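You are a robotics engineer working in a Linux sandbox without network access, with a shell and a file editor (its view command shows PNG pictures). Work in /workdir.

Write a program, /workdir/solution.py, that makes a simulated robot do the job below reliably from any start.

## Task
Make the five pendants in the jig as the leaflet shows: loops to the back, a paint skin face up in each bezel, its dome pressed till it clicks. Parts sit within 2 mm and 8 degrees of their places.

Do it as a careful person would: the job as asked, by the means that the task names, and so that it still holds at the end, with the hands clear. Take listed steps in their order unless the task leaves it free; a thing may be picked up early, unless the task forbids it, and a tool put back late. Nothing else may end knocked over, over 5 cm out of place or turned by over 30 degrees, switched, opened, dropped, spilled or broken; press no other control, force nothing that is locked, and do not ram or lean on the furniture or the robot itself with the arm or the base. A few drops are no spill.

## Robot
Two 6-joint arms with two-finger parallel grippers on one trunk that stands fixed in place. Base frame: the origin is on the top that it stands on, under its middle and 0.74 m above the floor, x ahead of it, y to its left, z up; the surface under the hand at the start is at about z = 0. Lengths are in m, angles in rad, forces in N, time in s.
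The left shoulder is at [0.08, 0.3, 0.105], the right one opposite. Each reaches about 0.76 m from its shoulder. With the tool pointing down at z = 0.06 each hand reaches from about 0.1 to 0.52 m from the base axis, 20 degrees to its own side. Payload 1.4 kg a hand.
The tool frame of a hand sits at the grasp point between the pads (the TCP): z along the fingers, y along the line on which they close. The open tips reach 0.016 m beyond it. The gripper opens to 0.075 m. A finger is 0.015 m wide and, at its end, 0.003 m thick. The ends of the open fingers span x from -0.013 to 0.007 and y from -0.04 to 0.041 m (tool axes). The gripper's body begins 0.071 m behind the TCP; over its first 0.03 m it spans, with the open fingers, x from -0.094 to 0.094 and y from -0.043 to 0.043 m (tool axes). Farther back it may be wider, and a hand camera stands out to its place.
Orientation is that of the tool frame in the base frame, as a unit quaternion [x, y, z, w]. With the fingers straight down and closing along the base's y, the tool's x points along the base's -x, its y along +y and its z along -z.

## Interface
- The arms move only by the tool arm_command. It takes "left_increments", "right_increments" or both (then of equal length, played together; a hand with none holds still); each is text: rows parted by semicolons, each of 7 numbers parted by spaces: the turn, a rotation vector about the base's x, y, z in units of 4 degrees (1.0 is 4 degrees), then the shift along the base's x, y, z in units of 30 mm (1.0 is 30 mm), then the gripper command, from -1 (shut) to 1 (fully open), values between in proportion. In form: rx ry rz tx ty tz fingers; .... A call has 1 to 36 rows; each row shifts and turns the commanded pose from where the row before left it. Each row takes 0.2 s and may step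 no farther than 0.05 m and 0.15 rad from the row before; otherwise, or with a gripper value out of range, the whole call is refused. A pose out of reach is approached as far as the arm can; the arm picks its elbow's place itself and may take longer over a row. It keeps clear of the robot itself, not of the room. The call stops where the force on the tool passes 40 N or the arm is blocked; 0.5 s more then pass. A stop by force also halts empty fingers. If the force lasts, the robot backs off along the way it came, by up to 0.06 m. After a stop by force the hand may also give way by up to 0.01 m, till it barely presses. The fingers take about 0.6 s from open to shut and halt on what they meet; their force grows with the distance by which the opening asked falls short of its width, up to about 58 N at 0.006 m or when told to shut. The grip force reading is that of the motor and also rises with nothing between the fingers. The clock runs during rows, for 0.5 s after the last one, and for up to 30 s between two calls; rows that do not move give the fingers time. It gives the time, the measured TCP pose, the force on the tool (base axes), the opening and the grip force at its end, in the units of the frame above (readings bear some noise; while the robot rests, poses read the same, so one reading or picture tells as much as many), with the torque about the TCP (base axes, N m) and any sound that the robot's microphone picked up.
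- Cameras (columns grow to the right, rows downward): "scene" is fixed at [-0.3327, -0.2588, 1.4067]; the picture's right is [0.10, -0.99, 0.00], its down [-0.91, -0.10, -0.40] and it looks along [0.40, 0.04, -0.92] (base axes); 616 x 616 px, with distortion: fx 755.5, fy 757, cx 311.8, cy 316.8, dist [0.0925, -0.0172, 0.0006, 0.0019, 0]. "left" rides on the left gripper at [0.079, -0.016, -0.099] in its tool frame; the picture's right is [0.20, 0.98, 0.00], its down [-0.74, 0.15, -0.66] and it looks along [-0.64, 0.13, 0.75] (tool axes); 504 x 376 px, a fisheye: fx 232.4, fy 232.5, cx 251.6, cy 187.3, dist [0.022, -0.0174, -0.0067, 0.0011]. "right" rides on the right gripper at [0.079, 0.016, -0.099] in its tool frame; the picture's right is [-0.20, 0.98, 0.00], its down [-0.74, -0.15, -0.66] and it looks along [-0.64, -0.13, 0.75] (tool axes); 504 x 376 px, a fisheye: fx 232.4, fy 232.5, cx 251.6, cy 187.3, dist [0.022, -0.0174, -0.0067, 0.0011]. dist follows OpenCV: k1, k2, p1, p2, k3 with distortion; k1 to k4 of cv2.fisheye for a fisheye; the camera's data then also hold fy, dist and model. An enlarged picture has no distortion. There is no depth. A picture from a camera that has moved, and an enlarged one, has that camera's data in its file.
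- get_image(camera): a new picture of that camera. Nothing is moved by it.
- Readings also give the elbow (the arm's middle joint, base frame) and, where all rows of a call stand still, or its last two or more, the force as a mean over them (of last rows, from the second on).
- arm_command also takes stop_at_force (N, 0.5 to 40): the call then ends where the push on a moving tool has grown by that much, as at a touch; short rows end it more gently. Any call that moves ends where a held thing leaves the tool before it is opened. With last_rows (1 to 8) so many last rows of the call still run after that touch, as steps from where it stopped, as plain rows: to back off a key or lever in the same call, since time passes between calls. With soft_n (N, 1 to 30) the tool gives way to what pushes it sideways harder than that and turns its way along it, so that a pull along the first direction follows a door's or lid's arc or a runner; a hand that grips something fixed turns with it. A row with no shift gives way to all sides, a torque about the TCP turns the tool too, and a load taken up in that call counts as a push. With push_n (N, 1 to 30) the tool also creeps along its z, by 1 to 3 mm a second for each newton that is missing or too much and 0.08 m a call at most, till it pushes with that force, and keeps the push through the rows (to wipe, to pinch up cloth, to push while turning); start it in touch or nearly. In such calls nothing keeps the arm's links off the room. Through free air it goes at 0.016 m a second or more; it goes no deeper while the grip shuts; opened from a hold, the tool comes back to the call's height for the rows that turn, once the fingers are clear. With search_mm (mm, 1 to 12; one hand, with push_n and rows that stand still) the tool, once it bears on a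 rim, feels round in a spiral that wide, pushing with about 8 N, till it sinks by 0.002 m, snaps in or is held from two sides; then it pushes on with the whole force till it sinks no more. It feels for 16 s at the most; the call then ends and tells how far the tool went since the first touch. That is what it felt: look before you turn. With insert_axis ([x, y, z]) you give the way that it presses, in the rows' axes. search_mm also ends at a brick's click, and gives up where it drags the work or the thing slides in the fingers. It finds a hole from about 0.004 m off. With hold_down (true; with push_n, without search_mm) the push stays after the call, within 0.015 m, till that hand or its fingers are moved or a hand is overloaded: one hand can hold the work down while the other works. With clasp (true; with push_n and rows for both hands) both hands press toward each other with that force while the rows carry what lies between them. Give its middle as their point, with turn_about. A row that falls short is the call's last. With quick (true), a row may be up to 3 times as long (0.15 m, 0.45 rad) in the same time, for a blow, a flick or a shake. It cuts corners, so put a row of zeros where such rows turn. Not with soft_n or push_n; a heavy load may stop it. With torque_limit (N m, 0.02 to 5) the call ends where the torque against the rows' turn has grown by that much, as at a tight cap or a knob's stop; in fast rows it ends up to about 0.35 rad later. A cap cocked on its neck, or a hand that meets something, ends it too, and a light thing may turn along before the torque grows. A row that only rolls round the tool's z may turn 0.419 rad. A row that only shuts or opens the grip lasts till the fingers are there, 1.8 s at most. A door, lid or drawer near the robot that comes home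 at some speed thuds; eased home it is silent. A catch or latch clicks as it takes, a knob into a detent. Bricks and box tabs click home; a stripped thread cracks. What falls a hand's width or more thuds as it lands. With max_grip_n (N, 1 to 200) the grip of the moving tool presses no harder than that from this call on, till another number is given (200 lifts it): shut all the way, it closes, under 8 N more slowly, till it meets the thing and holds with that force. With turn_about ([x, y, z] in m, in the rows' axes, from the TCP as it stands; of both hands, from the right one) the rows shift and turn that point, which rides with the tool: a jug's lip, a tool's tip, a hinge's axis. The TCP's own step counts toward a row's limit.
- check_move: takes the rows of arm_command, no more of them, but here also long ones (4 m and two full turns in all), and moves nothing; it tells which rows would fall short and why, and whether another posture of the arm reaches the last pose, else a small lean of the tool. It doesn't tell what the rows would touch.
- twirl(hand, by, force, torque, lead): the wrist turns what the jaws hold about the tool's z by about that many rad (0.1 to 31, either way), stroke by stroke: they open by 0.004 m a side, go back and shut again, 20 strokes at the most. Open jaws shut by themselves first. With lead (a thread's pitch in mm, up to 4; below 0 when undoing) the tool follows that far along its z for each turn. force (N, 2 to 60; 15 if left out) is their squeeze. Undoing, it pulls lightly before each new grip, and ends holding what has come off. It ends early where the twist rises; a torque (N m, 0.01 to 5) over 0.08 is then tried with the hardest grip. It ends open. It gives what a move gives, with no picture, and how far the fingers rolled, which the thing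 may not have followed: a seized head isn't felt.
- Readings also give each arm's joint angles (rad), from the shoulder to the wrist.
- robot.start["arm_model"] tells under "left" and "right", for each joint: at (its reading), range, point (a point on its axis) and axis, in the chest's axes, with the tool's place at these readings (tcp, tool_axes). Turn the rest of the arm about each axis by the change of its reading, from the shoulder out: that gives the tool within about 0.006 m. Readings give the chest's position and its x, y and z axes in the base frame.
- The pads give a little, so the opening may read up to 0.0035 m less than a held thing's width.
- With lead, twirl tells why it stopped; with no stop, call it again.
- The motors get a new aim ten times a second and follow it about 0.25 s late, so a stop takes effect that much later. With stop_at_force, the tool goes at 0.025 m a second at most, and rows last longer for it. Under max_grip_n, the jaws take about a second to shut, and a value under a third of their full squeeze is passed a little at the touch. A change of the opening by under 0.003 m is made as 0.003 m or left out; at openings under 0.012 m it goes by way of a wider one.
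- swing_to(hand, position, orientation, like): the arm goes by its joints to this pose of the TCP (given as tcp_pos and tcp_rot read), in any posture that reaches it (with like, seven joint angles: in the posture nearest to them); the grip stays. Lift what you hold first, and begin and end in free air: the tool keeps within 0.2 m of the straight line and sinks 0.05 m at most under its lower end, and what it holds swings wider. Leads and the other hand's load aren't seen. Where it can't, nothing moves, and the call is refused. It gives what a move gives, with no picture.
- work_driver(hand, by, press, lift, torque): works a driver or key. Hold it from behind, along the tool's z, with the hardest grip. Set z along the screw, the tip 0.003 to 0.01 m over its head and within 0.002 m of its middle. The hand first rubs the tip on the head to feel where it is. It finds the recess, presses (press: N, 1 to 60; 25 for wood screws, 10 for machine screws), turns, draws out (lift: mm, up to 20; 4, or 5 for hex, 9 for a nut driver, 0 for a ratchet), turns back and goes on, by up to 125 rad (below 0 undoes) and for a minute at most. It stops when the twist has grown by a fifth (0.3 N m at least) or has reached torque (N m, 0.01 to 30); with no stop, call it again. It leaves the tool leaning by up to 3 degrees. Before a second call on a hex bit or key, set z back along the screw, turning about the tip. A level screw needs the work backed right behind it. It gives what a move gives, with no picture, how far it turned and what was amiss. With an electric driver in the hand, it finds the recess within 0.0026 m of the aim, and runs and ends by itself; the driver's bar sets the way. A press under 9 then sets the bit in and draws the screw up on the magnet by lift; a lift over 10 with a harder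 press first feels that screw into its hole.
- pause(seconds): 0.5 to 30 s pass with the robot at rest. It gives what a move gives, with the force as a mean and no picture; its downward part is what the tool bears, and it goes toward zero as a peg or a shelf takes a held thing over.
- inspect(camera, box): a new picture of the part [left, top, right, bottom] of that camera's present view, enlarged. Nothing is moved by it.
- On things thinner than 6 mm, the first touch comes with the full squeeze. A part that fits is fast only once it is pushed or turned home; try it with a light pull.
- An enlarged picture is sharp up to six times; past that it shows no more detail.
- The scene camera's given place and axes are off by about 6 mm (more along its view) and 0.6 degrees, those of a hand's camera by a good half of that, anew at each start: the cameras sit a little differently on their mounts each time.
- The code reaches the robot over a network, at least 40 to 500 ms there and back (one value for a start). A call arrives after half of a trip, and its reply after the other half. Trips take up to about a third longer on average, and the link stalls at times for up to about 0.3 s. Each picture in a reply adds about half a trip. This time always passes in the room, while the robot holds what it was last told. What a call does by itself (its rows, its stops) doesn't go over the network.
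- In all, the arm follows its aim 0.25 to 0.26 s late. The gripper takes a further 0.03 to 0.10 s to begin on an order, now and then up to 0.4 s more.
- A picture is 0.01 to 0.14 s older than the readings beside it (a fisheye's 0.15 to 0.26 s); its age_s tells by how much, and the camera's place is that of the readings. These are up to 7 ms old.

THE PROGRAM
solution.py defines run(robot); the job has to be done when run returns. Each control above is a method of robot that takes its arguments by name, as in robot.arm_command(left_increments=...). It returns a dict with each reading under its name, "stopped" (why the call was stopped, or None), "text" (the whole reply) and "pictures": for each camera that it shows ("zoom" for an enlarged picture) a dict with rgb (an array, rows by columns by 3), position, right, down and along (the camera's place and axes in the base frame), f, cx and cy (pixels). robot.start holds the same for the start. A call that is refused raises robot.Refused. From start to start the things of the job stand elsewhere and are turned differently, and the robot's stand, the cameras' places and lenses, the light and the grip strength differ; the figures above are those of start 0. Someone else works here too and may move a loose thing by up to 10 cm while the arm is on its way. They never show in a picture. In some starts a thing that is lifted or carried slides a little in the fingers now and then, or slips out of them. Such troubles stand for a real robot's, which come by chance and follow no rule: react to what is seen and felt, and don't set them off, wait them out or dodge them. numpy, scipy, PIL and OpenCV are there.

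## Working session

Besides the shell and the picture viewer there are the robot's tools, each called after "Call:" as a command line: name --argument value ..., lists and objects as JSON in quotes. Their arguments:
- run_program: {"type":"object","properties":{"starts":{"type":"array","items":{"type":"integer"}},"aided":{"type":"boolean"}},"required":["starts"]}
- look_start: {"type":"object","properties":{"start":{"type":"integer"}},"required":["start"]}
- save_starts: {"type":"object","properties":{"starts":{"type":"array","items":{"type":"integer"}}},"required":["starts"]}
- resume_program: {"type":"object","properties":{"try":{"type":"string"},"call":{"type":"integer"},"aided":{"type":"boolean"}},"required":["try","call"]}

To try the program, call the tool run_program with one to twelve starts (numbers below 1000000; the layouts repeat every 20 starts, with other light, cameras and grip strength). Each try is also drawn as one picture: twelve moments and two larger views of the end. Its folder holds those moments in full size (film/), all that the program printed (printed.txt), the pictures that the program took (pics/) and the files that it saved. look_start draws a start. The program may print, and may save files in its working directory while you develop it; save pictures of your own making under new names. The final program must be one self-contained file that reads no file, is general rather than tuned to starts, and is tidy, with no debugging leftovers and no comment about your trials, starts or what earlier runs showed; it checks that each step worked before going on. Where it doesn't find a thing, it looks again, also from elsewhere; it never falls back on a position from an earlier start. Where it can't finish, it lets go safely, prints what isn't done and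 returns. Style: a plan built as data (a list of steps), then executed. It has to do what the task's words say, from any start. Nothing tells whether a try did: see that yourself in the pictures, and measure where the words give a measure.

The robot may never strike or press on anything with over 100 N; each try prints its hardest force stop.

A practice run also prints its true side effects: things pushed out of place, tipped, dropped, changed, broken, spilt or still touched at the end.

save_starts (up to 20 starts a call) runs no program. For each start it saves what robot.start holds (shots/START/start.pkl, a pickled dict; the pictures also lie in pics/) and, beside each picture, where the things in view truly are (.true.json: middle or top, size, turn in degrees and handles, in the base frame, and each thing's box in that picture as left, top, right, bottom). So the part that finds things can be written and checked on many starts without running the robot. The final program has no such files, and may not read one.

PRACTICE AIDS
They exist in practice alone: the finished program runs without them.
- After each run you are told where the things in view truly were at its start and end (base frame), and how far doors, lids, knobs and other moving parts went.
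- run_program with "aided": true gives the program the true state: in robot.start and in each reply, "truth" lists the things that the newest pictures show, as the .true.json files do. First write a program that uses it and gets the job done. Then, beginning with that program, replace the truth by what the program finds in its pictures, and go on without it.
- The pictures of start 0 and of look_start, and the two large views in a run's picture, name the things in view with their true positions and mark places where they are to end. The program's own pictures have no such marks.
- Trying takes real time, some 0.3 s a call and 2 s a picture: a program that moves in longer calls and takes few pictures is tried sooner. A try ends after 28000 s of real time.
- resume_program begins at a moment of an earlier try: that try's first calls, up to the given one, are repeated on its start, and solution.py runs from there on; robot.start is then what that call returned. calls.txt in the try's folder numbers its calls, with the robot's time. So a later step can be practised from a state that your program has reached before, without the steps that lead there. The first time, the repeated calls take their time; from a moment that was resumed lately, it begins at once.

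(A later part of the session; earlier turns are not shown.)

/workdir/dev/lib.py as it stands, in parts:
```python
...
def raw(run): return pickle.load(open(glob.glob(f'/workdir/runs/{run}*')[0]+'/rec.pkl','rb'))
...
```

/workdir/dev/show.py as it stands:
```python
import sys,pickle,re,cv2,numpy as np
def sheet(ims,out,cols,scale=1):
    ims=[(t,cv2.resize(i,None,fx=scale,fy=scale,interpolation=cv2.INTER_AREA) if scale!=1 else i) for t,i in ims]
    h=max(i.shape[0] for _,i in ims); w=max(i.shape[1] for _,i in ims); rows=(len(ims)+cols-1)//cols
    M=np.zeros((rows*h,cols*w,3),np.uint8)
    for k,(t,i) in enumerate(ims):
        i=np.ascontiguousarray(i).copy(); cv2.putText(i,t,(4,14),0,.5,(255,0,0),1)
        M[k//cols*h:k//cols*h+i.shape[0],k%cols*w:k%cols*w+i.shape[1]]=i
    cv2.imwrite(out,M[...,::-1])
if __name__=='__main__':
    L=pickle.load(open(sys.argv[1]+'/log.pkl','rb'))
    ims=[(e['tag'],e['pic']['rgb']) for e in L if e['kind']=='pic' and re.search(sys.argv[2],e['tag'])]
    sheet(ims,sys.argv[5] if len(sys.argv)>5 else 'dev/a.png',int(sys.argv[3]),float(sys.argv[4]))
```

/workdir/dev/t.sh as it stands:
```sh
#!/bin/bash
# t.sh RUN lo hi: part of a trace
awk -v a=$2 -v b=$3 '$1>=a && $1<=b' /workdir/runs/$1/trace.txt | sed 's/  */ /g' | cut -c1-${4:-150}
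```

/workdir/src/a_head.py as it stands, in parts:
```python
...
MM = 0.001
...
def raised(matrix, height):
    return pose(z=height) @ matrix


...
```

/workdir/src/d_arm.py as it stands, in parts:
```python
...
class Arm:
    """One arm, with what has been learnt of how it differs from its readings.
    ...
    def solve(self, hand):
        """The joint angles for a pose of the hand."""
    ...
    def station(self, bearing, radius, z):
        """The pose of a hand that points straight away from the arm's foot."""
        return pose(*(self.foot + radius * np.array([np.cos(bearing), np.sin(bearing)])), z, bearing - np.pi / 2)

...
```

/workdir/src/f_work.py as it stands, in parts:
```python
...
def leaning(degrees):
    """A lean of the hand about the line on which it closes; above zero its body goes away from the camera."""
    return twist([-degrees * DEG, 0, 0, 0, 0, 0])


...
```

Call:
run_program --starts '[5,15,17,10]'

```text
start 5: the program ran to its end; ended at 1148 s after 533 calls; force stops 0; side effects: none; picture: runs/022_start5/film.png
truly, at the start (base frame, m): round bezel middle [0.236, -0.011, 0.02], turned -57.0 degrees; round paint skin middle [0.332, -0.378, 0.016], turned -122.0 degrees; oval bezel middle [0.147, 0.178, 0.02], turned -71.0 degrees; oval paint skin middle [0.24, 0.145, 0.016], turned -70.0 degrees; round bezel middle [0.303, 0.02, 0.02], turned -61.0 degrees; round paint skin middle [0.21, 0.208, 0.016], turned -65.0 degrees; square bezel middle [0.206, 0.052, 0.02], turned -58.0 degrees; square paint skin middle [0.306, -0.443, 0.016], turned -107.0 degrees; square bezel middle [0.177, 0.114, 0.02], turned -77.0 degrees; square paint skin middle [0.27, 0.081, 0.016], turned -55.0 degrees; round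 glass dome middle [0.237, -0.415, 0.021], turned -120.0 degrees; oval glass dome middle [0.28, -0.508, 0.021], turned -116.0 degrees; round glass dome middle [0.185, -0.545, 0.021], turned -112.0 degrees; square glass dome middle [0.263, -0.35, 0.021], turned -108.0 degrees; square glass dome middle [0.211, -0.48, 0.021], turned -104.0 degrees; dome board middle [0.258, -0.461, 0.008], turned -112.0 degrees
truly, at the end (base frame, m): round bezel middle [0.235, -0.116, 0.021], turned -91.0 degrees; round paint skin middle [0.23, -0.116, 0.019], turned -122.0 degrees; oval bezel middle [0.234, -0.18, 0.021], turned -91.0 degrees; oval paint skin middle [0.23, -0.18, 0.019], turned -92.0 degrees; round bezel middle [0.235, -0.244, 0.021], turned -90.0 degrees; round paint skin middle [0.23, -0.243, 0.019], turned -64.0 degrees; square bezel middle [0.297, -0.146, 0.021], turned -90.0 degrees; square paint skin middle [0.293, -0.146, 0.019], turned -90.0 degrees; square bezel middle [0.297, -0.214, 0.021], turned -90.0 degrees; square paint skin middle [0.292, -0.214, 0.019], turned 0.0 degrees; round glass dome middle [0.23, -0.116, 0.027], turned -121.0 degrees; oval glass dome middle [0.23, -0.18, 0.027], turned -93.0 degrees; round glass dome middle [0.23, -0.244, 0.027], turned -112.0 degrees; square glass dome middle [0.293, -0.146, 0.027], turned -90.0 degrees; square glass dome middle [0.292, -0.214, 0.027], turned -89.0 degrees; dome board middle [0.258, -0.461, 0.008], turned -112.0 degrees

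start 15: the program ran to its end; ended at 1122 s after 597 calls; force stops 0; side effects: none; picture: runs/022_start15/film.png
truly, at the start (base frame, m): round bezel middle [0.178, 0.129, 0.02], turned -84.0 degrees; round paint skin middle [0.266, -0.259, 0.016], turned -109.0 degrees; oval bezel middle [0.185, 0.338, 0.02], turned -98.0 degrees; oval paint skin middle [0.253, 0.266, 0.016], turned -97.0 degrees; round bezel middle [0.252, 0.126, 0.02], turned -88.0 degrees; round paint skin middle [0.255, 0.336, 0.016], turned -92.0 degrees; square bezel middle [0.18, 0.199, 0.02], turned -85.0 degrees; square paint skin middle [0.255, -0.328, 0.016], turned -94.0 degrees; square bezel middle [0.183, 0.268, 0.02], turned -104.0 degrees; square paint skin middle [0.25, 0.196, 0.016], turned -82.0 degrees; round glass dome middle [0.182, -0.317, 0.021], turned -107.0 degrees; oval glass dome middle [0.244, -0.397, 0.021], turned -103.0 degrees; round glass dome middle [0.16, -0.455, 0.021], turned -99.0 degrees; square glass dome middle [0.193, -0.248, 0.021], turned -95.0 degrees; square glass dome middle [0.171, -0.386, 0.021], turned -91.0 degrees; bezel board middle [0.214, 0.233, 0.008], turned -92.0 degrees
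truly, at the end (base frame, m): round bezel middle [0.234, -0.016, 0.021], turned -91.0 degrees; round paint skin middle [0.23, -0.017, 0.019], turned -109.0 degrees; oval bezel middle [0.235, -0.08, 0.021], turned -89.0 degrees; oval paint skin middle [0.231, -0.08, 0.019], turned -88.0 degrees; round bezel middle [0.235, -0.144, 0.021], turned -91.0 degrees; round paint skin middle [0.231, -0.143, 0.019], turned -52.0 degrees; square bezel middle [0.297, -0.046, 0.021], turned -90.0 degrees; square paint skin middle [0.293, -0.046, 0.019], turned -91.0 degrees; square bezel middle [0.297, -0.114, 0.021], turned -90.0 degrees; square paint skin middle [0.292, -0.115, 0.019], turned -90.0 degrees; round glass dome middle [0.23, -0.144, 0.027], turned -63.0 degrees; oval glass dome middle [0.23, -0.08, 0.027], turned -89.0 degrees; round glass dome middle [0.23, -0.016, 0.027], turned -100.0 degrees; square glass dome middle [0.292, -0.114, 0.027], turned -90.0 degrees; square glass dome middle [0.293, -0.046, 0.027], turned -1.0 degrees; dome board middle [0.213, -0.357, 0.008], turned -99.0 degrees

start 17: the program ran to its end; ended at 2298 s after 1334 calls; force stops 0; side effects: none; picture: runs/022_start17/film.png
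truly, at the start (base frame, m): round bezel middle [0.26, 0.088, 0.02], turned -81.0 degrees; round paint skin middle [0.231, -0.274, 0.016], turned -101.0 degrees; oval bezel middle [0.259, 0.297, 0.02], turned -95.0 degrees; oval paint skin middle [0.329, 0.228, 0.016], turned -94.0 degrees; round bezel middle [0.335, 0.089, 0.02], turned -85.0 degrees; round paint skin middle [0.329, 0.298, 0.016], turned -89.0 degrees; square bezel middle [0.26, 0.158, 0.02], turned -82.0 degrees; square paint skin middle [0.229, -0.344, 0.016], turned -86.0 degrees; square bezel middle [0.259, 0.227, 0.02], turned -101.0 degrees; square paint skin middle [0.33, 0.158, 0.016], turned -79.0 degrees; oval glass dome middle [0.228, -0.414, 0.021], turned -95.0 degrees; round glass dome middle [0.152, -0.482, 0.021], turned -91.0 degrees; square glass dome middle [0.157, -0.272, 0.021], turned -87.0 degrees; leaflet middle [0.517, -0.176, 0.133], turned -95.0 degrees; bezel board middle [0.292, 0.193, 0.008], turned -89.0 degrees; dome board middle [0.191, -0.378, 0.008], turned -91.0 degrees
truly, at the end (base frame, m): round bezel middle [0.234, -0.016, 0.021], turned -90.0 degrees; round paint skin middle [0.23, -0.016, 0.019], turned -105.0 degrees; oval bezel middle [0.234, -0.08, 0.021], turned -90.0 degrees; oval paint skin middle [0.23, -0.08, 0.019], turned -91.0 degrees; round bezel middle [0.235, -0.144, 0.021], turned -91.0 degrees; round paint skin middle [0.231, -0.144, 0.019], turned -45.0 degrees; square bezel middle [0.297, -0.046, 0.021], turned -89.0 degrees; square paint skin middle [0.292, -0.046, 0.019], turned -89.0 degrees; square bezel middle [0.297, -0.114, 0.021], turned -90.0 degrees; square paint skin middle [0.292, -0.114, 0.019], turned -90.0 degrees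; round glass dome middle [0.155, -0.342, 0.021], turned -99.0 degrees; oval glass dome middle [0.23, -0.08, 0.027], turned -90.0 degrees; round glass dome middle [0.348, -0.244, 0.006], turned -55.0 degrees; square glass dome middle [0.293, -0.046, 0.027], turned 90.0 degrees; square glass dome middle [0.292, -0.114, 0.027], turned 0.0 degrees; bezel board middle [0.293, 0.193, 0.008], turned -89.0 degrees
To seat the purple square skin: the purple square skin is not where it was.
To seat the clear round dome: the clear round dome is not where it was.
To seat the clear round dome: the gold round bezel cannot be made out in its nest.
To seat the clear round dome: the gold round bezel cannot be made out in its nest.
To seat the clear round dome: the silver round bezel cannot be made out in its nest.
To seat the clear round dome: the silver round bezel cannot be made out in its nest.
To seat the clear round dome: the silver round bezel cannot be made out in its nest.
To seat the clear round dome: the gold round bezel cannot be made out in its nest.
Not done: seat the clear round dome.
Not done: press the clear round dome.
Not done: seat the clear round dome.
Not done: press the clear round dome.
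Not done: check the gold round bezel.
Not done: check the silver round bezel.

start 10: the program ran to its end; ended at 1026 s after 545 calls; force stops 0; side effects: none; picture: runs/022_start10/film.png
truly, at the start (base frame, m): round bezel middle [0.149, -0.006, 0.02], turned -92.0 degrees; round paint skin middle [0.284, -0.375, 0.016], turned -88.0 degrees; oval bezel middle [0.184, 0.2, 0.02], turned -106.0 degrees; oval paint skin middle [0.242, 0.12, 0.016], turned -105.0 degrees; round bezel middle [0.222, -0.019, 0.02], turned -96.0 degrees; round paint skin middle [0.253, 0.189, 0.016], turned -100.0 degrees; square bezel middle [0.161, 0.063, 0.02], turned -93.0 degrees; square paint skin middle [0.298, -0.444, 0.016], turned -73.0 degrees; square bezel middle [0.173, 0.131, 0.02], turned -112.0 degrees; square paint skin middle [0.23, 0.051, 0.016], turned -90.0 degrees; round glass dome middle [0.226, -0.459, 0.021], turned -86.0 degrees; oval glass dome middle [0.312, -0.512, 0.021], turned -82.0 degrees; round glass dome middle [0.254, -0.596, 0.021], turned -78.0 degrees; square glass dome middle [0.211, -0.39, 0.021], turned -74.0 degrees; square glass dome middle [0.24, -0.527, 0.021], turned -70.0 degrees; dome board middle [0.269, -0.486, 0.008], turned -78.0 degrees
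truly, at the end (base frame, m): round bezel middle [0.234, -0.116, 0.021], turned -91.0 degrees; round paint skin middle [0.23, -0.116, 0.019], turned -89.0 degrees; oval bezel middle [0.235, -0.18, 0.021], turned -91.0 degrees; oval paint skin middle [0.231, -0.18, 0.019], turned -91.0 degrees; round bezel middle [0.235, -0.244, 0.021], turned -91.0 degrees; round paint skin middle [0.231, -0.244, 0.019], turned -101.0 degrees; square bezel middle [0.297, -0.146, 0.021], turned -90.0 degrees; square paint skin middle [0.293, -0.146, 0.019], turned -90.0 degrees; square bezel middle [0.297, -0.214, 0.021], turned -91.0 degrees; square paint skin middle [0.292, -0.214, 0.019], turned -90.0 degrees; round glass dome middle [0.231, -0.244, 0.027], turned -84.0 degrees; oval glass dome middle [0.231, -0.18, 0.027], turned -91.0 degrees; round glass dome middle [0.23, -0.116, 0.027], turned -78.0 degrees; square glass dome middle [0.292, -0.146, 0.027], turned -90.0 degrees; square glass dome middle [0.292, -0.214, 0.027], turned -91.0 degrees; dome board middle [0.269, -0.486, 0.008], turned -78.0 degrees
```

```bash
cd /workdir
python3 dev/digest.py 022 | cut -c1-125 | head -130
```

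```text
##### 022_start10 lowers 141 relays 4
   328 choose clear square dome right turn 30 lean 0 spare 7.0 tips 4.0 cost 2.3 spin 0 POST
   333 choose clear square dome right turn 30 lean 0 spare 7.0 tips 4.0 cost 2.3 spin 0 POST
   395 locate ro-dome False 0.23/92 x54 [ 0.4 0.4 -0.0 | -21.31 -22.33 -0.05] sight tilt 1 z 14.9
   395 == look_over [ 253. -428.]
   398 noticed clear round dome [ 224. -460. 15.] -90 notice_parts
##### 022_start15 lowers 136 relays 4
   16 locate ro-bezel True 0.76/223 x54 [ 3.5 0.8 2.7 | -2.21 -9.30 8.33] sight tilt 4 z 23.3
   108 choose gold square bezel left turn 0 lean 24 spare 7.0 tips 4.5 cost 2.4 spin 0 POST
   124 choose gold square bezel left turn 30 lean 0 spare 7.0 tips 4.5 cost 2.3 spin 0 POST
   185 choose copper oval bezel left turn 345 lean 0 spare 7.0 tips 4.5 cost 2.1 spin 0 POST
   199 choose copper oval bezel left turn 0 lean 24 spare 7.0 tips 4.5 cost 2.4 spin 0 POST
##### 022_start17 lowers 313 relays 20
   137 locate sq-bezel True 0.75/232 x54 [ -5.9 0.2 0.3 | -7.03 -3.55 7.78] sight tilt 6 z 22.8
   198 within [ 0.3 0.1 -0.0 | 0.45 1.28 1.33] False (5 misses) put copper oval bezel
   269 locate sq-skin False 0.00/0 x15 [ -0.0 -0.0 -0.0 | -0.00 0.00 -0.00] sight tilt 1 z 14.1
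   269 PRINT To seat the purple square skin: the purple square skin is not where it was.
   270 == look_over [257. 94.]
   275 noticed purple square skin [254. 98. 15.] -90 notice_parts
   294 within [ 0.2 0.4 0.1 | -1.12 0.71 4.24] False (5 misses) pick purple square skin 
   418 locate sq-dome True 0.98/64 x1 [ 1.1 -0.3 0.3 | -0.00 -1.31 2.89] pick tilt 2 z 41.7
   454 locate sq-dome True 0.95/62 x1 [ 1.5 -0.6 0.4 | 0.08 -0.48 -1.89] pick tilt 4 z 32.3
   599 choose clear round dome right turn 315 lean 24 spare 7.0 tips 4.0 cost 2.4 spin 15 POST
   615 locate ro-dome False 0.50/92 x15 [ -0.3 -0.2 0.0 | -1.31 0.16 0.49] sight tilt 2 z 14.0
   615 PRINT To seat the clear round dome: the clear round dome is not where it was.
   616 == look_over [ 193. -307.]
   619 == look_over [ 181. -447.]
   622 locate ro-dome False 0.35/92 x41 [ -1.8 -0.4 -0.0 | 31.66 61.47 -3.84] notice_stray tilt 2 z 6.2
   622 == look_over [293. 129.]
   626 locate ro-dome False 0.41/92 x41 [ -1.1 0.3 0.0 | 44.36 37.48 -4.54] notice_stray tilt 1 z 5.5
   626 == look_over [292. 269.]
   629 locate ro-dome True 0.67/92 x41 [-18.5 36.6 -0.5 | -35.54 43.15 -9.51] notice_stray tilt 41 z 0.5
   629 noticed clear round dome [334. 305. 0.] -90 notice_stray
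   629 choose clear round dome left turn 330 lean -18 spare 3.5 tips 5.5 cost 30.3 spin 30 POST
   633 locate ro-dome False 0.25/92 x54 [ 0.2 0.4 -0.0 | 0.63 3.44 -2.22] sight tilt 41 z -2.6
   633 == look_from_scene [ 130. -367.]
   636 == look_from_scene [ 130. -207.]
   638 == look_from_scene [ 300. -367.]
   640 == look_from_scene [ 300. -207.]
   642 == look_from_scene [ 130. -527.]
   644 == look_from_scene [ 300. -527.]
   646 == look_from_scene [130. -47.]
   648 == look_from_scene [300. -47.]
   650 == look_from_scene [130. 113.]
   652 == look_from_scene [300. 113.]
   654 == look_from_scene [130. 273.]
   656 == look_from_scene [300. 273.]
   658 == look_from_scene [130. 433.]
   660 == look_from_scene [300. 433.]
   662 == look_over [ 130. -367.]
   665 == look_over [ 130. -207.]
   668 locate ro-dome True 0.69/48 x41 [ 20.7 30.2 -0.6 | 20.56 -86.49 -1.00] notice_stray tilt 37 z 3.0
   668 noticed clear round dome [ 151. -294. 3.] -1 notice_stray
   671 choose clear round dome right turn 225 lean 16 spare 7.0 tips 5.5 cost 18.4 spin 90 POST
   675 locate ro-dome False 0.20/86 x54 [ 0.1 -0.2 0.0 | -4.67 17.30 -11.85] sight tilt 37 z 1.6
   675 == look_over [ 300. -367.]
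   678 locate ro-dome False 0.38/92 x41 [ -0.3 1.1 0.0 | 68.10 82.21 3.30] notice_stray tilt 1 z 7.3
   678 == look_over [ 300. -207.]
   681 noticed clear round dome [ 230. -148. 10.] 0 notice_stray
   683 choose clear round dome right turn 270 lean 0 spare 7.0 tips 5.5 cost 29.3 spin 45 POST
   689 choose clear round dome right turn 270 lean 0 spare 7.0 tips 5.5 cost 22.6 spin 45 POST
   694 choose clear round dome right turn 270 lean -12 spare 7.0 tips 5.5 cost 18.0 spin 90 POST
   699 choose clear round dome right turn 270 lean 0 spare 7.0 tips 5.5 cost 19.3 spin 60 POST
   743 fit ro-bezel 0.57/230 [ 0.0 0.0 -0.0 | -0.02 0.12 -0.01] look_at_nest
   745 fit ro-bezel 0.55/220 [ 0.1 -0.0 -0.2 | -0.18 -0.31 -0.01] look_at_nest
   747 fit ro-bezel 0.46/221 [ -0.1 0.0 -0.7 | 0.30 0.18 -0.01] look_at_nest
   747 PRINT To seat the clear round dome: the gold round bezel cannot be made out in its nest.
   753 fit ro-bezel 0.54/225 [ 0.0 -0.0 -0.8 | 0.50 -0.25 -0.02] look_at_nest
   755 fit ro-bezel 0.57/220 [ 0.2 0.0 -0.7 | -0.11 0.02 0.04] look_at_nest
   757 fit ro-bezel 0.43/217 [ 0.1 0.0 0.3 | 0.32 0.05 0.01] look_at_nest
   757 PRINT To seat the clear round dome: the gold round bezel cannot be made out in its nest.
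   758 == set_aside clear round dome
   771 locate ov-dome False 0.18/88 x54 [ 0.7 0.1 25.0 | -3.35 5.77 0.64] sight tilt 1 z 15.6
   771 == look_over [ 185. -439.]
   774 noticed clear oval dome [ 189. -407. 6.] -99 notice_parts
   792 within [ 0.5 0.2 0.1 | 0.11 0.84 -1.64] False (5 misses) pick clear oval dome 
   797 locate ov-dome True 0.95/66 x3 [ 5.3 -0.4 2.4 | 0.05 0.60 -1.76] pick tilt 1 z 30.9
   875 fit ro-bezel 0.32/212 [ 0.0 -0.0 -0.4 | -0.36 0.19 0.00] look_at_nest
   875 PRINT To seat the clear round dome: the silver round bezel cannot be made out in its nest.
   881 fit ro-bezel 0.31/205 [ -0.1 0.0 0.1 | -0.24 -0.14 -0.04] look_at_nest
   881 PRINT To seat the clear round dome: the silver round bezel cannot be made out in its nest.
   887 fit ro-bezel 0.33/211 [ -0.0 0.0 0.0 | -0.08 -0.38 -0.02] look_at_nest
   887 PRINT To seat the clear round dome: the silver round bezel cannot be made out in its nest.
   888 == set_aside clear round dome
   897 locate ro-bezel False 0.27/230 x28 [ -0.4 0.1 1.8 | 0.83 -0.82 -0.21] is_seated tilt 0 z 15.8
   897 -> False [ 0.0 0.0 0.2 | -0.21 -0.34 0.00]
   897 == look_over [ 238. -134.]
   900 locate ro-bezel True 0.79/164 x41 [-21.7 4.0 55.5 | -6.58 -82.70 -5.61] notice_stray tilt 21 z 14.4
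   900 noticed silver round bezel [ 156. -127. 14.] -34 notice_stray
   904 locate ro-bezel True 0.89/216 x6 [ 16.1 -13.4 -8.2 | 2.75 4.04 -8.45] sight tilt 2 z 4.7
   929 locate ro-dome False 0.22/92 x54 [ -0.4 -0.2 0.0 | 13.86 -22.70 -0.66] sight tilt 0 z -0.7
   929 == look_over [ 160. -127.]
   931 noticed clear round dome [ 242. -161. 18.] 45 notice_stray
   937 choose clear round dome right turn 225 lean -12 spare 7.0 tips 5.5 cost 12.4 spin 135 POST
   943 choose clear round dome right turn 225 lean -6 spare 7.0 tips 5.5 cost 17.4 spin 135 POST
   948 choose clear round dome right turn 225 lean -12 spare 7.0 tips 5.5 cost 16.8 spin 135 POST
   1006 fit ro-bezel 0.52/227 [ 0.0 -0.0 0.0 | 0.44 0.33 0.03] look_at_nest
   1006 PRINT To seat the clear round dome: the gold round bezel cannot be made out in its nest.
   1012 fit ro-bezel 0.51/230 [ 0.0 -0.0 0.8 | 0.39 0.34 0.03] look_at_nest
   1012 PRINT To seat the clear round dome: the gold round bezel cannot be made out in its nest.
   1018 fit ro-bezel 0.52/230 [ -0.0 0.0 0.5 | 0.35 0.06 -0.01] look_at_nest
   1020 fit ro-bezel 0.40/225 [ -0.1 0.0 -0.8 | 0.08 -0.09 -0.02] look_at_nest
   1020 PRINT To seat the clear round dome: the gold round bezel cannot be made out in its nest.
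   1021 == set_aside clear round dome
   1048 fit ro-bezel 0.35/211 [ -0.0 0.0 -0.3 | 0.07 0.35 0.01] look_at_nest
   1048 PRINT To seat the clear round dome: the silver round bezel cannot be made out in its nest.
   1054 fit ro-bezel 0.31/212 [ 0.0 0.0 0.7 | -0.01 0.39 0.03] look_at_nest
   1054 PRINT To seat the clear round dome: the silver round bezel cannot be made out in its nest.
   1060 fit ro-bezel 0.22/211 [ -0.0 -0.0 -0.3 | -0.06 0.34 0.00] look_at_nest
   1060 PRINT To seat the clear round dome: the silver round bezel cannot be made out in its nest.
   1061 == set_aside clear round dome
   1070 locate ro-bezel False 0.29/228 x28 [ 0.3 0.2 5.0 | 1.17 -5.83 0.10] is_seated tilt 0 z 16.1
   1070 -> False [ 0.0 0.0 -0.5 | 0.08 0.15 0.00]
   1070 == look_over [ 234. -156.]
   1073 locate ro-bezel True 0.75/165 x41 [-11.8 -2.2 91.9 | -27.86 -78.71 -7.18] notice_stray tilt 11 z 12.8
   1073 noticed silver round bezel [ 155. -128. 13.] 2 notice_stray
   1102 locate ro-dome False 0.17/92 x54 [ -0.1 0.3 -0.0 | -22.25 -13.67 0.31] sight tilt 0 z 0.3
   1102 == look_over [ 160. -127.]
   1105 locate ro-dome True 0.88/48 x23 [ 13.7 -10.5 0.7 | -79.36 -25.96 5.45] notice_stray tilt 17 z 9.4
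   1105 noticed clear round dome [ 235. -164. 9.] 136 notice_stray
   1107 choose clear round dome right turn 150 lean -18 spare 7.0 tips 5.5 cost 33.3 spin 210 POST
   1113 choose clear round dome right turn 225 lean -18 spare 7.0 tips 5.5 cost 24.1 spin 135 POST
   1117 locate ro-dome True 0.64/92 x2 [ 0.4 0.4 -0.0 | 9.56 -2.69 -4.09] sight tilt 17 z 9.0
   1119 choose clear round dome right turn 120 lean -18 spare 7.0 tips 5.5 cost 28.8 spin 240 POST
   1125 choose clear round dome right turn 60 lean 0 spare 7.0 tips 5.5 cost 24.4 spin 270 POST
   1129 locate ro-dome True 0.85/92 x6 [-22.7 7.1 0.8 | 9.63 0.60 11.91] sight tilt 9 z 21.3
   1131 locate ro-dome True 0.76/92 x15 [ 11.8 -12.6 0.4 | 0.93 -1.32 -3.85] sight tilt 14 z 17.8
   1137 locate ro-dome True 0.87/92 x9 [ 11.5 -8.9 0.5 | 0.14 -0.14 3.42] sight tilt 27 z 20.1
   1139 locate ro-dome True 0.79/92 x15 [-16.3 17.1 1.1 | 6.43 1.96 3.97] sight tilt 6 z 26.6
   1145 PRINT To seat the clear round dome: the clear round dome has slipped out of the hand.
```

```bash
cd /workdir/dev && ./t.sh 022_start17 262 270; ./t.sh 022_start17 282 298; ./t.sh 022_start17 599 621; OMP_NUM_THREADS=1 python3 v.py 022_start17 267,269,294,613,615,618,621,681 4 0.6
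```

```text
263 lower r [256.5 94.3 46. ] [ 0.5 0.2 -0.1 | -0.57 0.55 -3.30] lag [ 1 9 -1 0 15 -6]
264 fit BOARD 1.00/134 [ 1.9 0.4 -0.1 | 25.65 16.06 4.03] register
265 locate sq-skin True 0.96/115 x1 [ -0.7 -0.1 -0.2 | -0.20 0.71 -0.95] sight tilt 1 z 14.1
266 == pick purple square skin 
268 lower r [272. 68.8 21.3] [ 0.0 0.2 0.2 | -0.36 0.74 -1.68] lag [ 0 9 -7 3 15 -3]
269 locate sq-skin False 0.00/0 x15 [ -0.0 -0.0 -0.0 | -0.00 0.00 -0.00] sight tilt 1 z 14.1
269 PRINT To seat the purple square skin: the purple square skin is not where it was.
270 == look_over [257. 94.]
282 == pick purple square skin 
283 lower r [266.1 74.4 23.4] [ -0.2 0.1 0.0 | -0.65 -0.34 0.19] lag [ -4 -4 -14 8 5 -6]
284 locate sq-skin True 0.99/116 x1 [ 0.0 0.1 0.5 | 0.06 -0.33 -1.64] sight tilt 1 z 14.2
284 within [ -0.2 -0.1 -0.5 | -0.72 0.17 1.78] True
285 lower r [265.8 74.4 14.8] [ -0.0 0.3 -0.3 | -0.91 0.11 1.49] lag [ -4 -3 -13 8 6 -8]
286 locate sq-skin True 0.98/116 x1 [ 0.2 0.1 -0.0 | 0.02 0.06 -0.31] sight tilt 1 z 13.9
286 within [ -0.2 0.2 -0.2 | -0.93 0.09 1.81] False
287 lower r [265.8 74.3 14.5] [ 0.3 0.2 -0.0 | -0.93 0.14 0.90] lag [ -5 -1 -13 9 5 -10]
288 locate sq-skin True 0.99/116 x1 [ 0.1 -0.1 -0.0 | -0.22 -0.08 -0.18] sight tilt 1 z 13.7
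288 within [ 0.2 0.3 -0.0 | -0.71 0.24 1.07] False
289 lower r [265.7 74.6 14.3] [ 0.2 0.4 -0.0 | -1.30 1.14 5.61] lag [ -5 1 -5 3 5 -10]
290 locate sq-skin True 0.98/116 x1 [ -0.1 -0.0 -0.0 | 0.14 -0.16 0.04] sight tilt 1 z 13.8
290 within [ 0.3 0.4 -0.0 | -1.44 1.29 5.56] False
291 lower r [265.6 74.4 14.4] [ -0.2 0.2 -0.1 | 0.06 0.44 1.71] lag [-4 3 -5 2 7 -9]
292 locate sq-skin True 0.99/116 x1 [ -0.0 -0.1 0.1 | 0.11 0.14 0.14] sight tilt 1 z 13.9
292 within [ -0.1 0.3 -0.2 | -0.05 0.28 1.58] False
293 lower r [265.7 74.3 14.5] [ 0.1 0.4 0.0 | -1.15 0.74 3.86] lag [-4 5 -1 -1 8 -8]
294 locate sq-skin True 1.00/116 x1 [ -0.1 0.0 -0.1 | -0.03 0.06 -0.38] sight tilt 1 z 13.5
294 within [ 0.2 0.4 0.1 | -1.12 0.71 4.24] False
295 lower r [265.8 74.3 14.1] [ 0.4 0.3 -0.0 | -0.42 1.37 1.76] lag [-3 8 -2 1 6 -8]
296 locate sq-skin True 0.99/116 x1 [ 0.1 0.0 0.1 | 0.03 -0.25 0.22] sight tilt 1 z 13.8
296 within [ 0.3 0.3 -0.1 | -0.44 1.60 1.52] True
297 play {'max_grip_n': 15} w 32.2 F [0.5, 0.5, 1.9] z 14.9 
599 choose clear round dome right turn 315 lean 24 spare 7.0 tips 4.0 cost 2.4 spin 15 POST
599 == approach clear round dome
601 lower r [ 147.9 -349.2 46. ] [ 0.3 -0.7 0.3 | 2.19 4.29 0.99] lag [ 0 -5 4 11 2 1]
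602 fit BOARD 0.84/148 [ -3.8 0.8 4.9 | -19.41 4.71 5.27] register
603 locate ro-dome True 0.91/85 x1 [ 1.1 -0.5 0.0 | 0.05 0.60 0.93] sight tilt 1 z 15.9
609 choose clear round dome right turn 315 lean 0 spare 7.0 tips 4.0 cost 0.0 spin 45 seat
609 == approach clear round dome
610 lower r [ 155.9 -334.4 46. ] [ -0.3 -0.1 0.1 | 0.60 -0.24 -0.91] lag [ 1 -9 3 12 2 3]
611 fit BOARD 0.89/178 [ 0.7 1.0 -1.2 | 4.95 -2.78 -7.52] register
612 locate ro-dome True 0.86/92 x1 [ -0.6 -0.9 -0.0 | -0.09 0.38 -2.41] sight tilt 1 z 13.5
613 == pick clear round dome 
614 lower r [ 153.3 -339.1 30. ] [ -0.1 -0.2 0.2 | 0.58 -0.34 -0.26] lag [ 1 -9 2 12 0 4]
615 locate ro-dome False 0.50/92 x15 [ -0.3 -0.2 0.0 | -1.31 0.16 0.49] sight tilt 2 z 14.0
615 PRINT To seat the clear round dome: the clear round dome is not where it was.
616 == look_over [ 193. -307.]
618 fit BOARD 1.00/162 [ 0.2 -0.6 0.4 | -0.57 -0.81 -0.09] register
619 locate ro-dome True 0.92/92 x2 [ -1.3 -1.4 -0.0 | 33.61 -39.86 0.56] notice_stray tilt 2 z 10.6
619 == look_over [ 181. -447.]
621 fit BOARD 1.00/130 [ 0.1 -0.6 -0.5 | -9.07 15.24 0.27] registerTraceback (most recent call last):
  File "/workdir/dev/v.py", line 7, in <module>
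    d=dict(list(R['log'][i][2]['pictures'].values())[0]); d['rgb']=cv2.imdecode(d['rgb'],1); p=Picture(d); im=d['rgb'].copy(); best={}
           ~~~~~~~~~~~~~~~~~~~~~~~~~~~~~~~~~~~~~~~~~^^^
IndexError: list index out of range
```

View /workdir/dev/a.png

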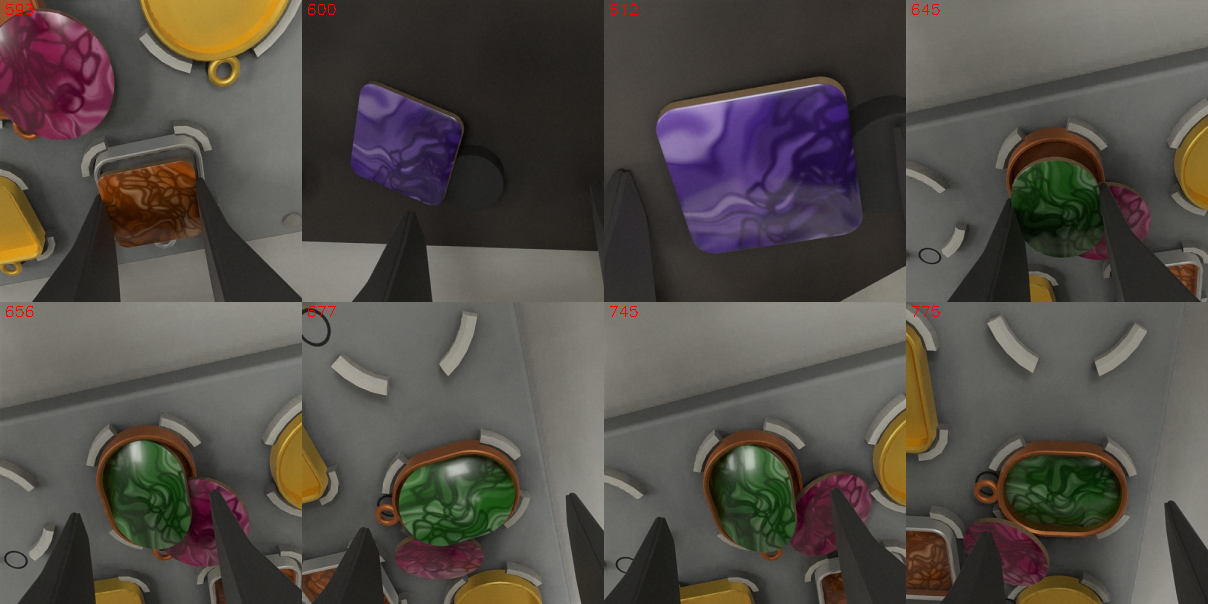

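```bash
cd /workdir/dev && OMP_NUM_THREADS=1 python3 v.py 022_start17 265,269,284,603,612,615,619,681 4 0.6
```

```text
(no output)
```

View /workdir/dev/a.png

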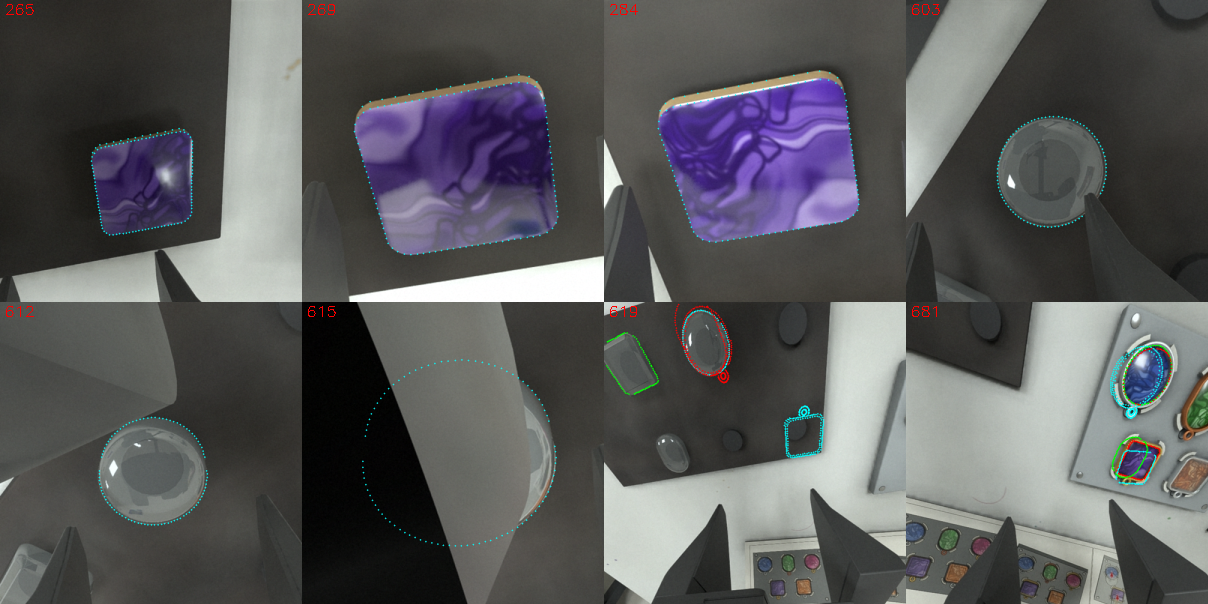

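```bash
cd /workdir/dev && OMP_NUM_THREADS=1 python3 - <<'E'
from lib import *
rows=[]
for run in ('020_start17','022_start17','022_start15','022_start10'):
    R=raw(run)
    for i,(n,k,r) in enumerate(R['log']):
        if n=='inspect' and k['camera']!='scene':
            p=r['pictures']['zoom']; c=np.array(p['position']); foot=np.array([.06,.3 if k['camera']=='left' else -.3])
            d=np.linalg.norm(c[:2]-foot)
            if d<.095: rows.append((d,run,i,c[2],cv2.imdecode(p['rgb'],1)))
rows.sort(key=lambda r:r[0]); print(len(rows)); sel=rows[::max(1,len(rows)//12)][:12]
sheet([('%.0f z%.0f %s'%(d*1000,z*1000,i),im) for d,run,i,z,im in sel],'a.png',6,.4)
class Rb: start=R['start']
a=Arm(Rb,'right')
for r,lean in ((.12,16),(.2,0),(.3,0),(.36,0),(.40,0),(.42,0),(.43,-6),(.45,-6),(.45,-12),(.48,-12)):
    h=a.station(1,r,.016)@leaning(lean); j=a.solve(h)
    print(r,lean,*[((a.solve(raised(h,z*MM))-j)[1:4]*1000).round().astype(int) for z in (3,8,16,30)])
E
grep "choose purple\|choose copper" ../runs/022_start17/trace.txt
```

```text
39
0.12 16 [-6 -8 14] [-16 -20  36] [-31 -42  72] [-53 -81 134]
0.2 0 [-5 -8 13] [-12 -22  35] [-23 -46  69] [-40 -88 128]
0.3 0 [-4 -8 11] [ -9 -21  30] [-18 -42  60] [-31 -82 113]
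0.36 0 [-3 -8 11] [ -7 -22  29] [-13 -45  58] [-21 -88 109]
0.4 0 [-2 -9 11] [ -4 -25  29] [ -7 -52  59] [ -10 -103  113]
0.42 0 [ -1 -11  11] [ -2 -29  31] [ -2 -60  62] [   1 -122  120]
0.43 -6 [ -1 -10  11] [ -3 -26  30] [ -5 -54  60] [  -6 -108  115]
0.45 -6 [  0 -11  12] [  0 -31  31] [  1 -64  64] [   6 -131  124]
0.45 -12 [-2 -9 11] [ -4 -25  29] [ -7 -52  59] [  -9 -104  113]
0.48 -12 [  0 -12  12] [  0 -32  32] [  2 -67  65] [  10 -137  127]
169 choose copper oval bezel left turn 0 lean -6 spare 7.0 tips 4.5 cost 0.6 spin 0 seat
232 choose purple square skin left turn 0 lean 0 spare 7.0 tips 0.6 cost 0.0 spin 0 POST
260 choose purple square skin right turn 180 lean 0 spare 7.0 tips 0.6 cost 0.0 spin 180 seat
277 choose purple square skin right turn 0 lean -6 spare 7.0 tips 0.6 cost 0.8 spin 0 seat
```

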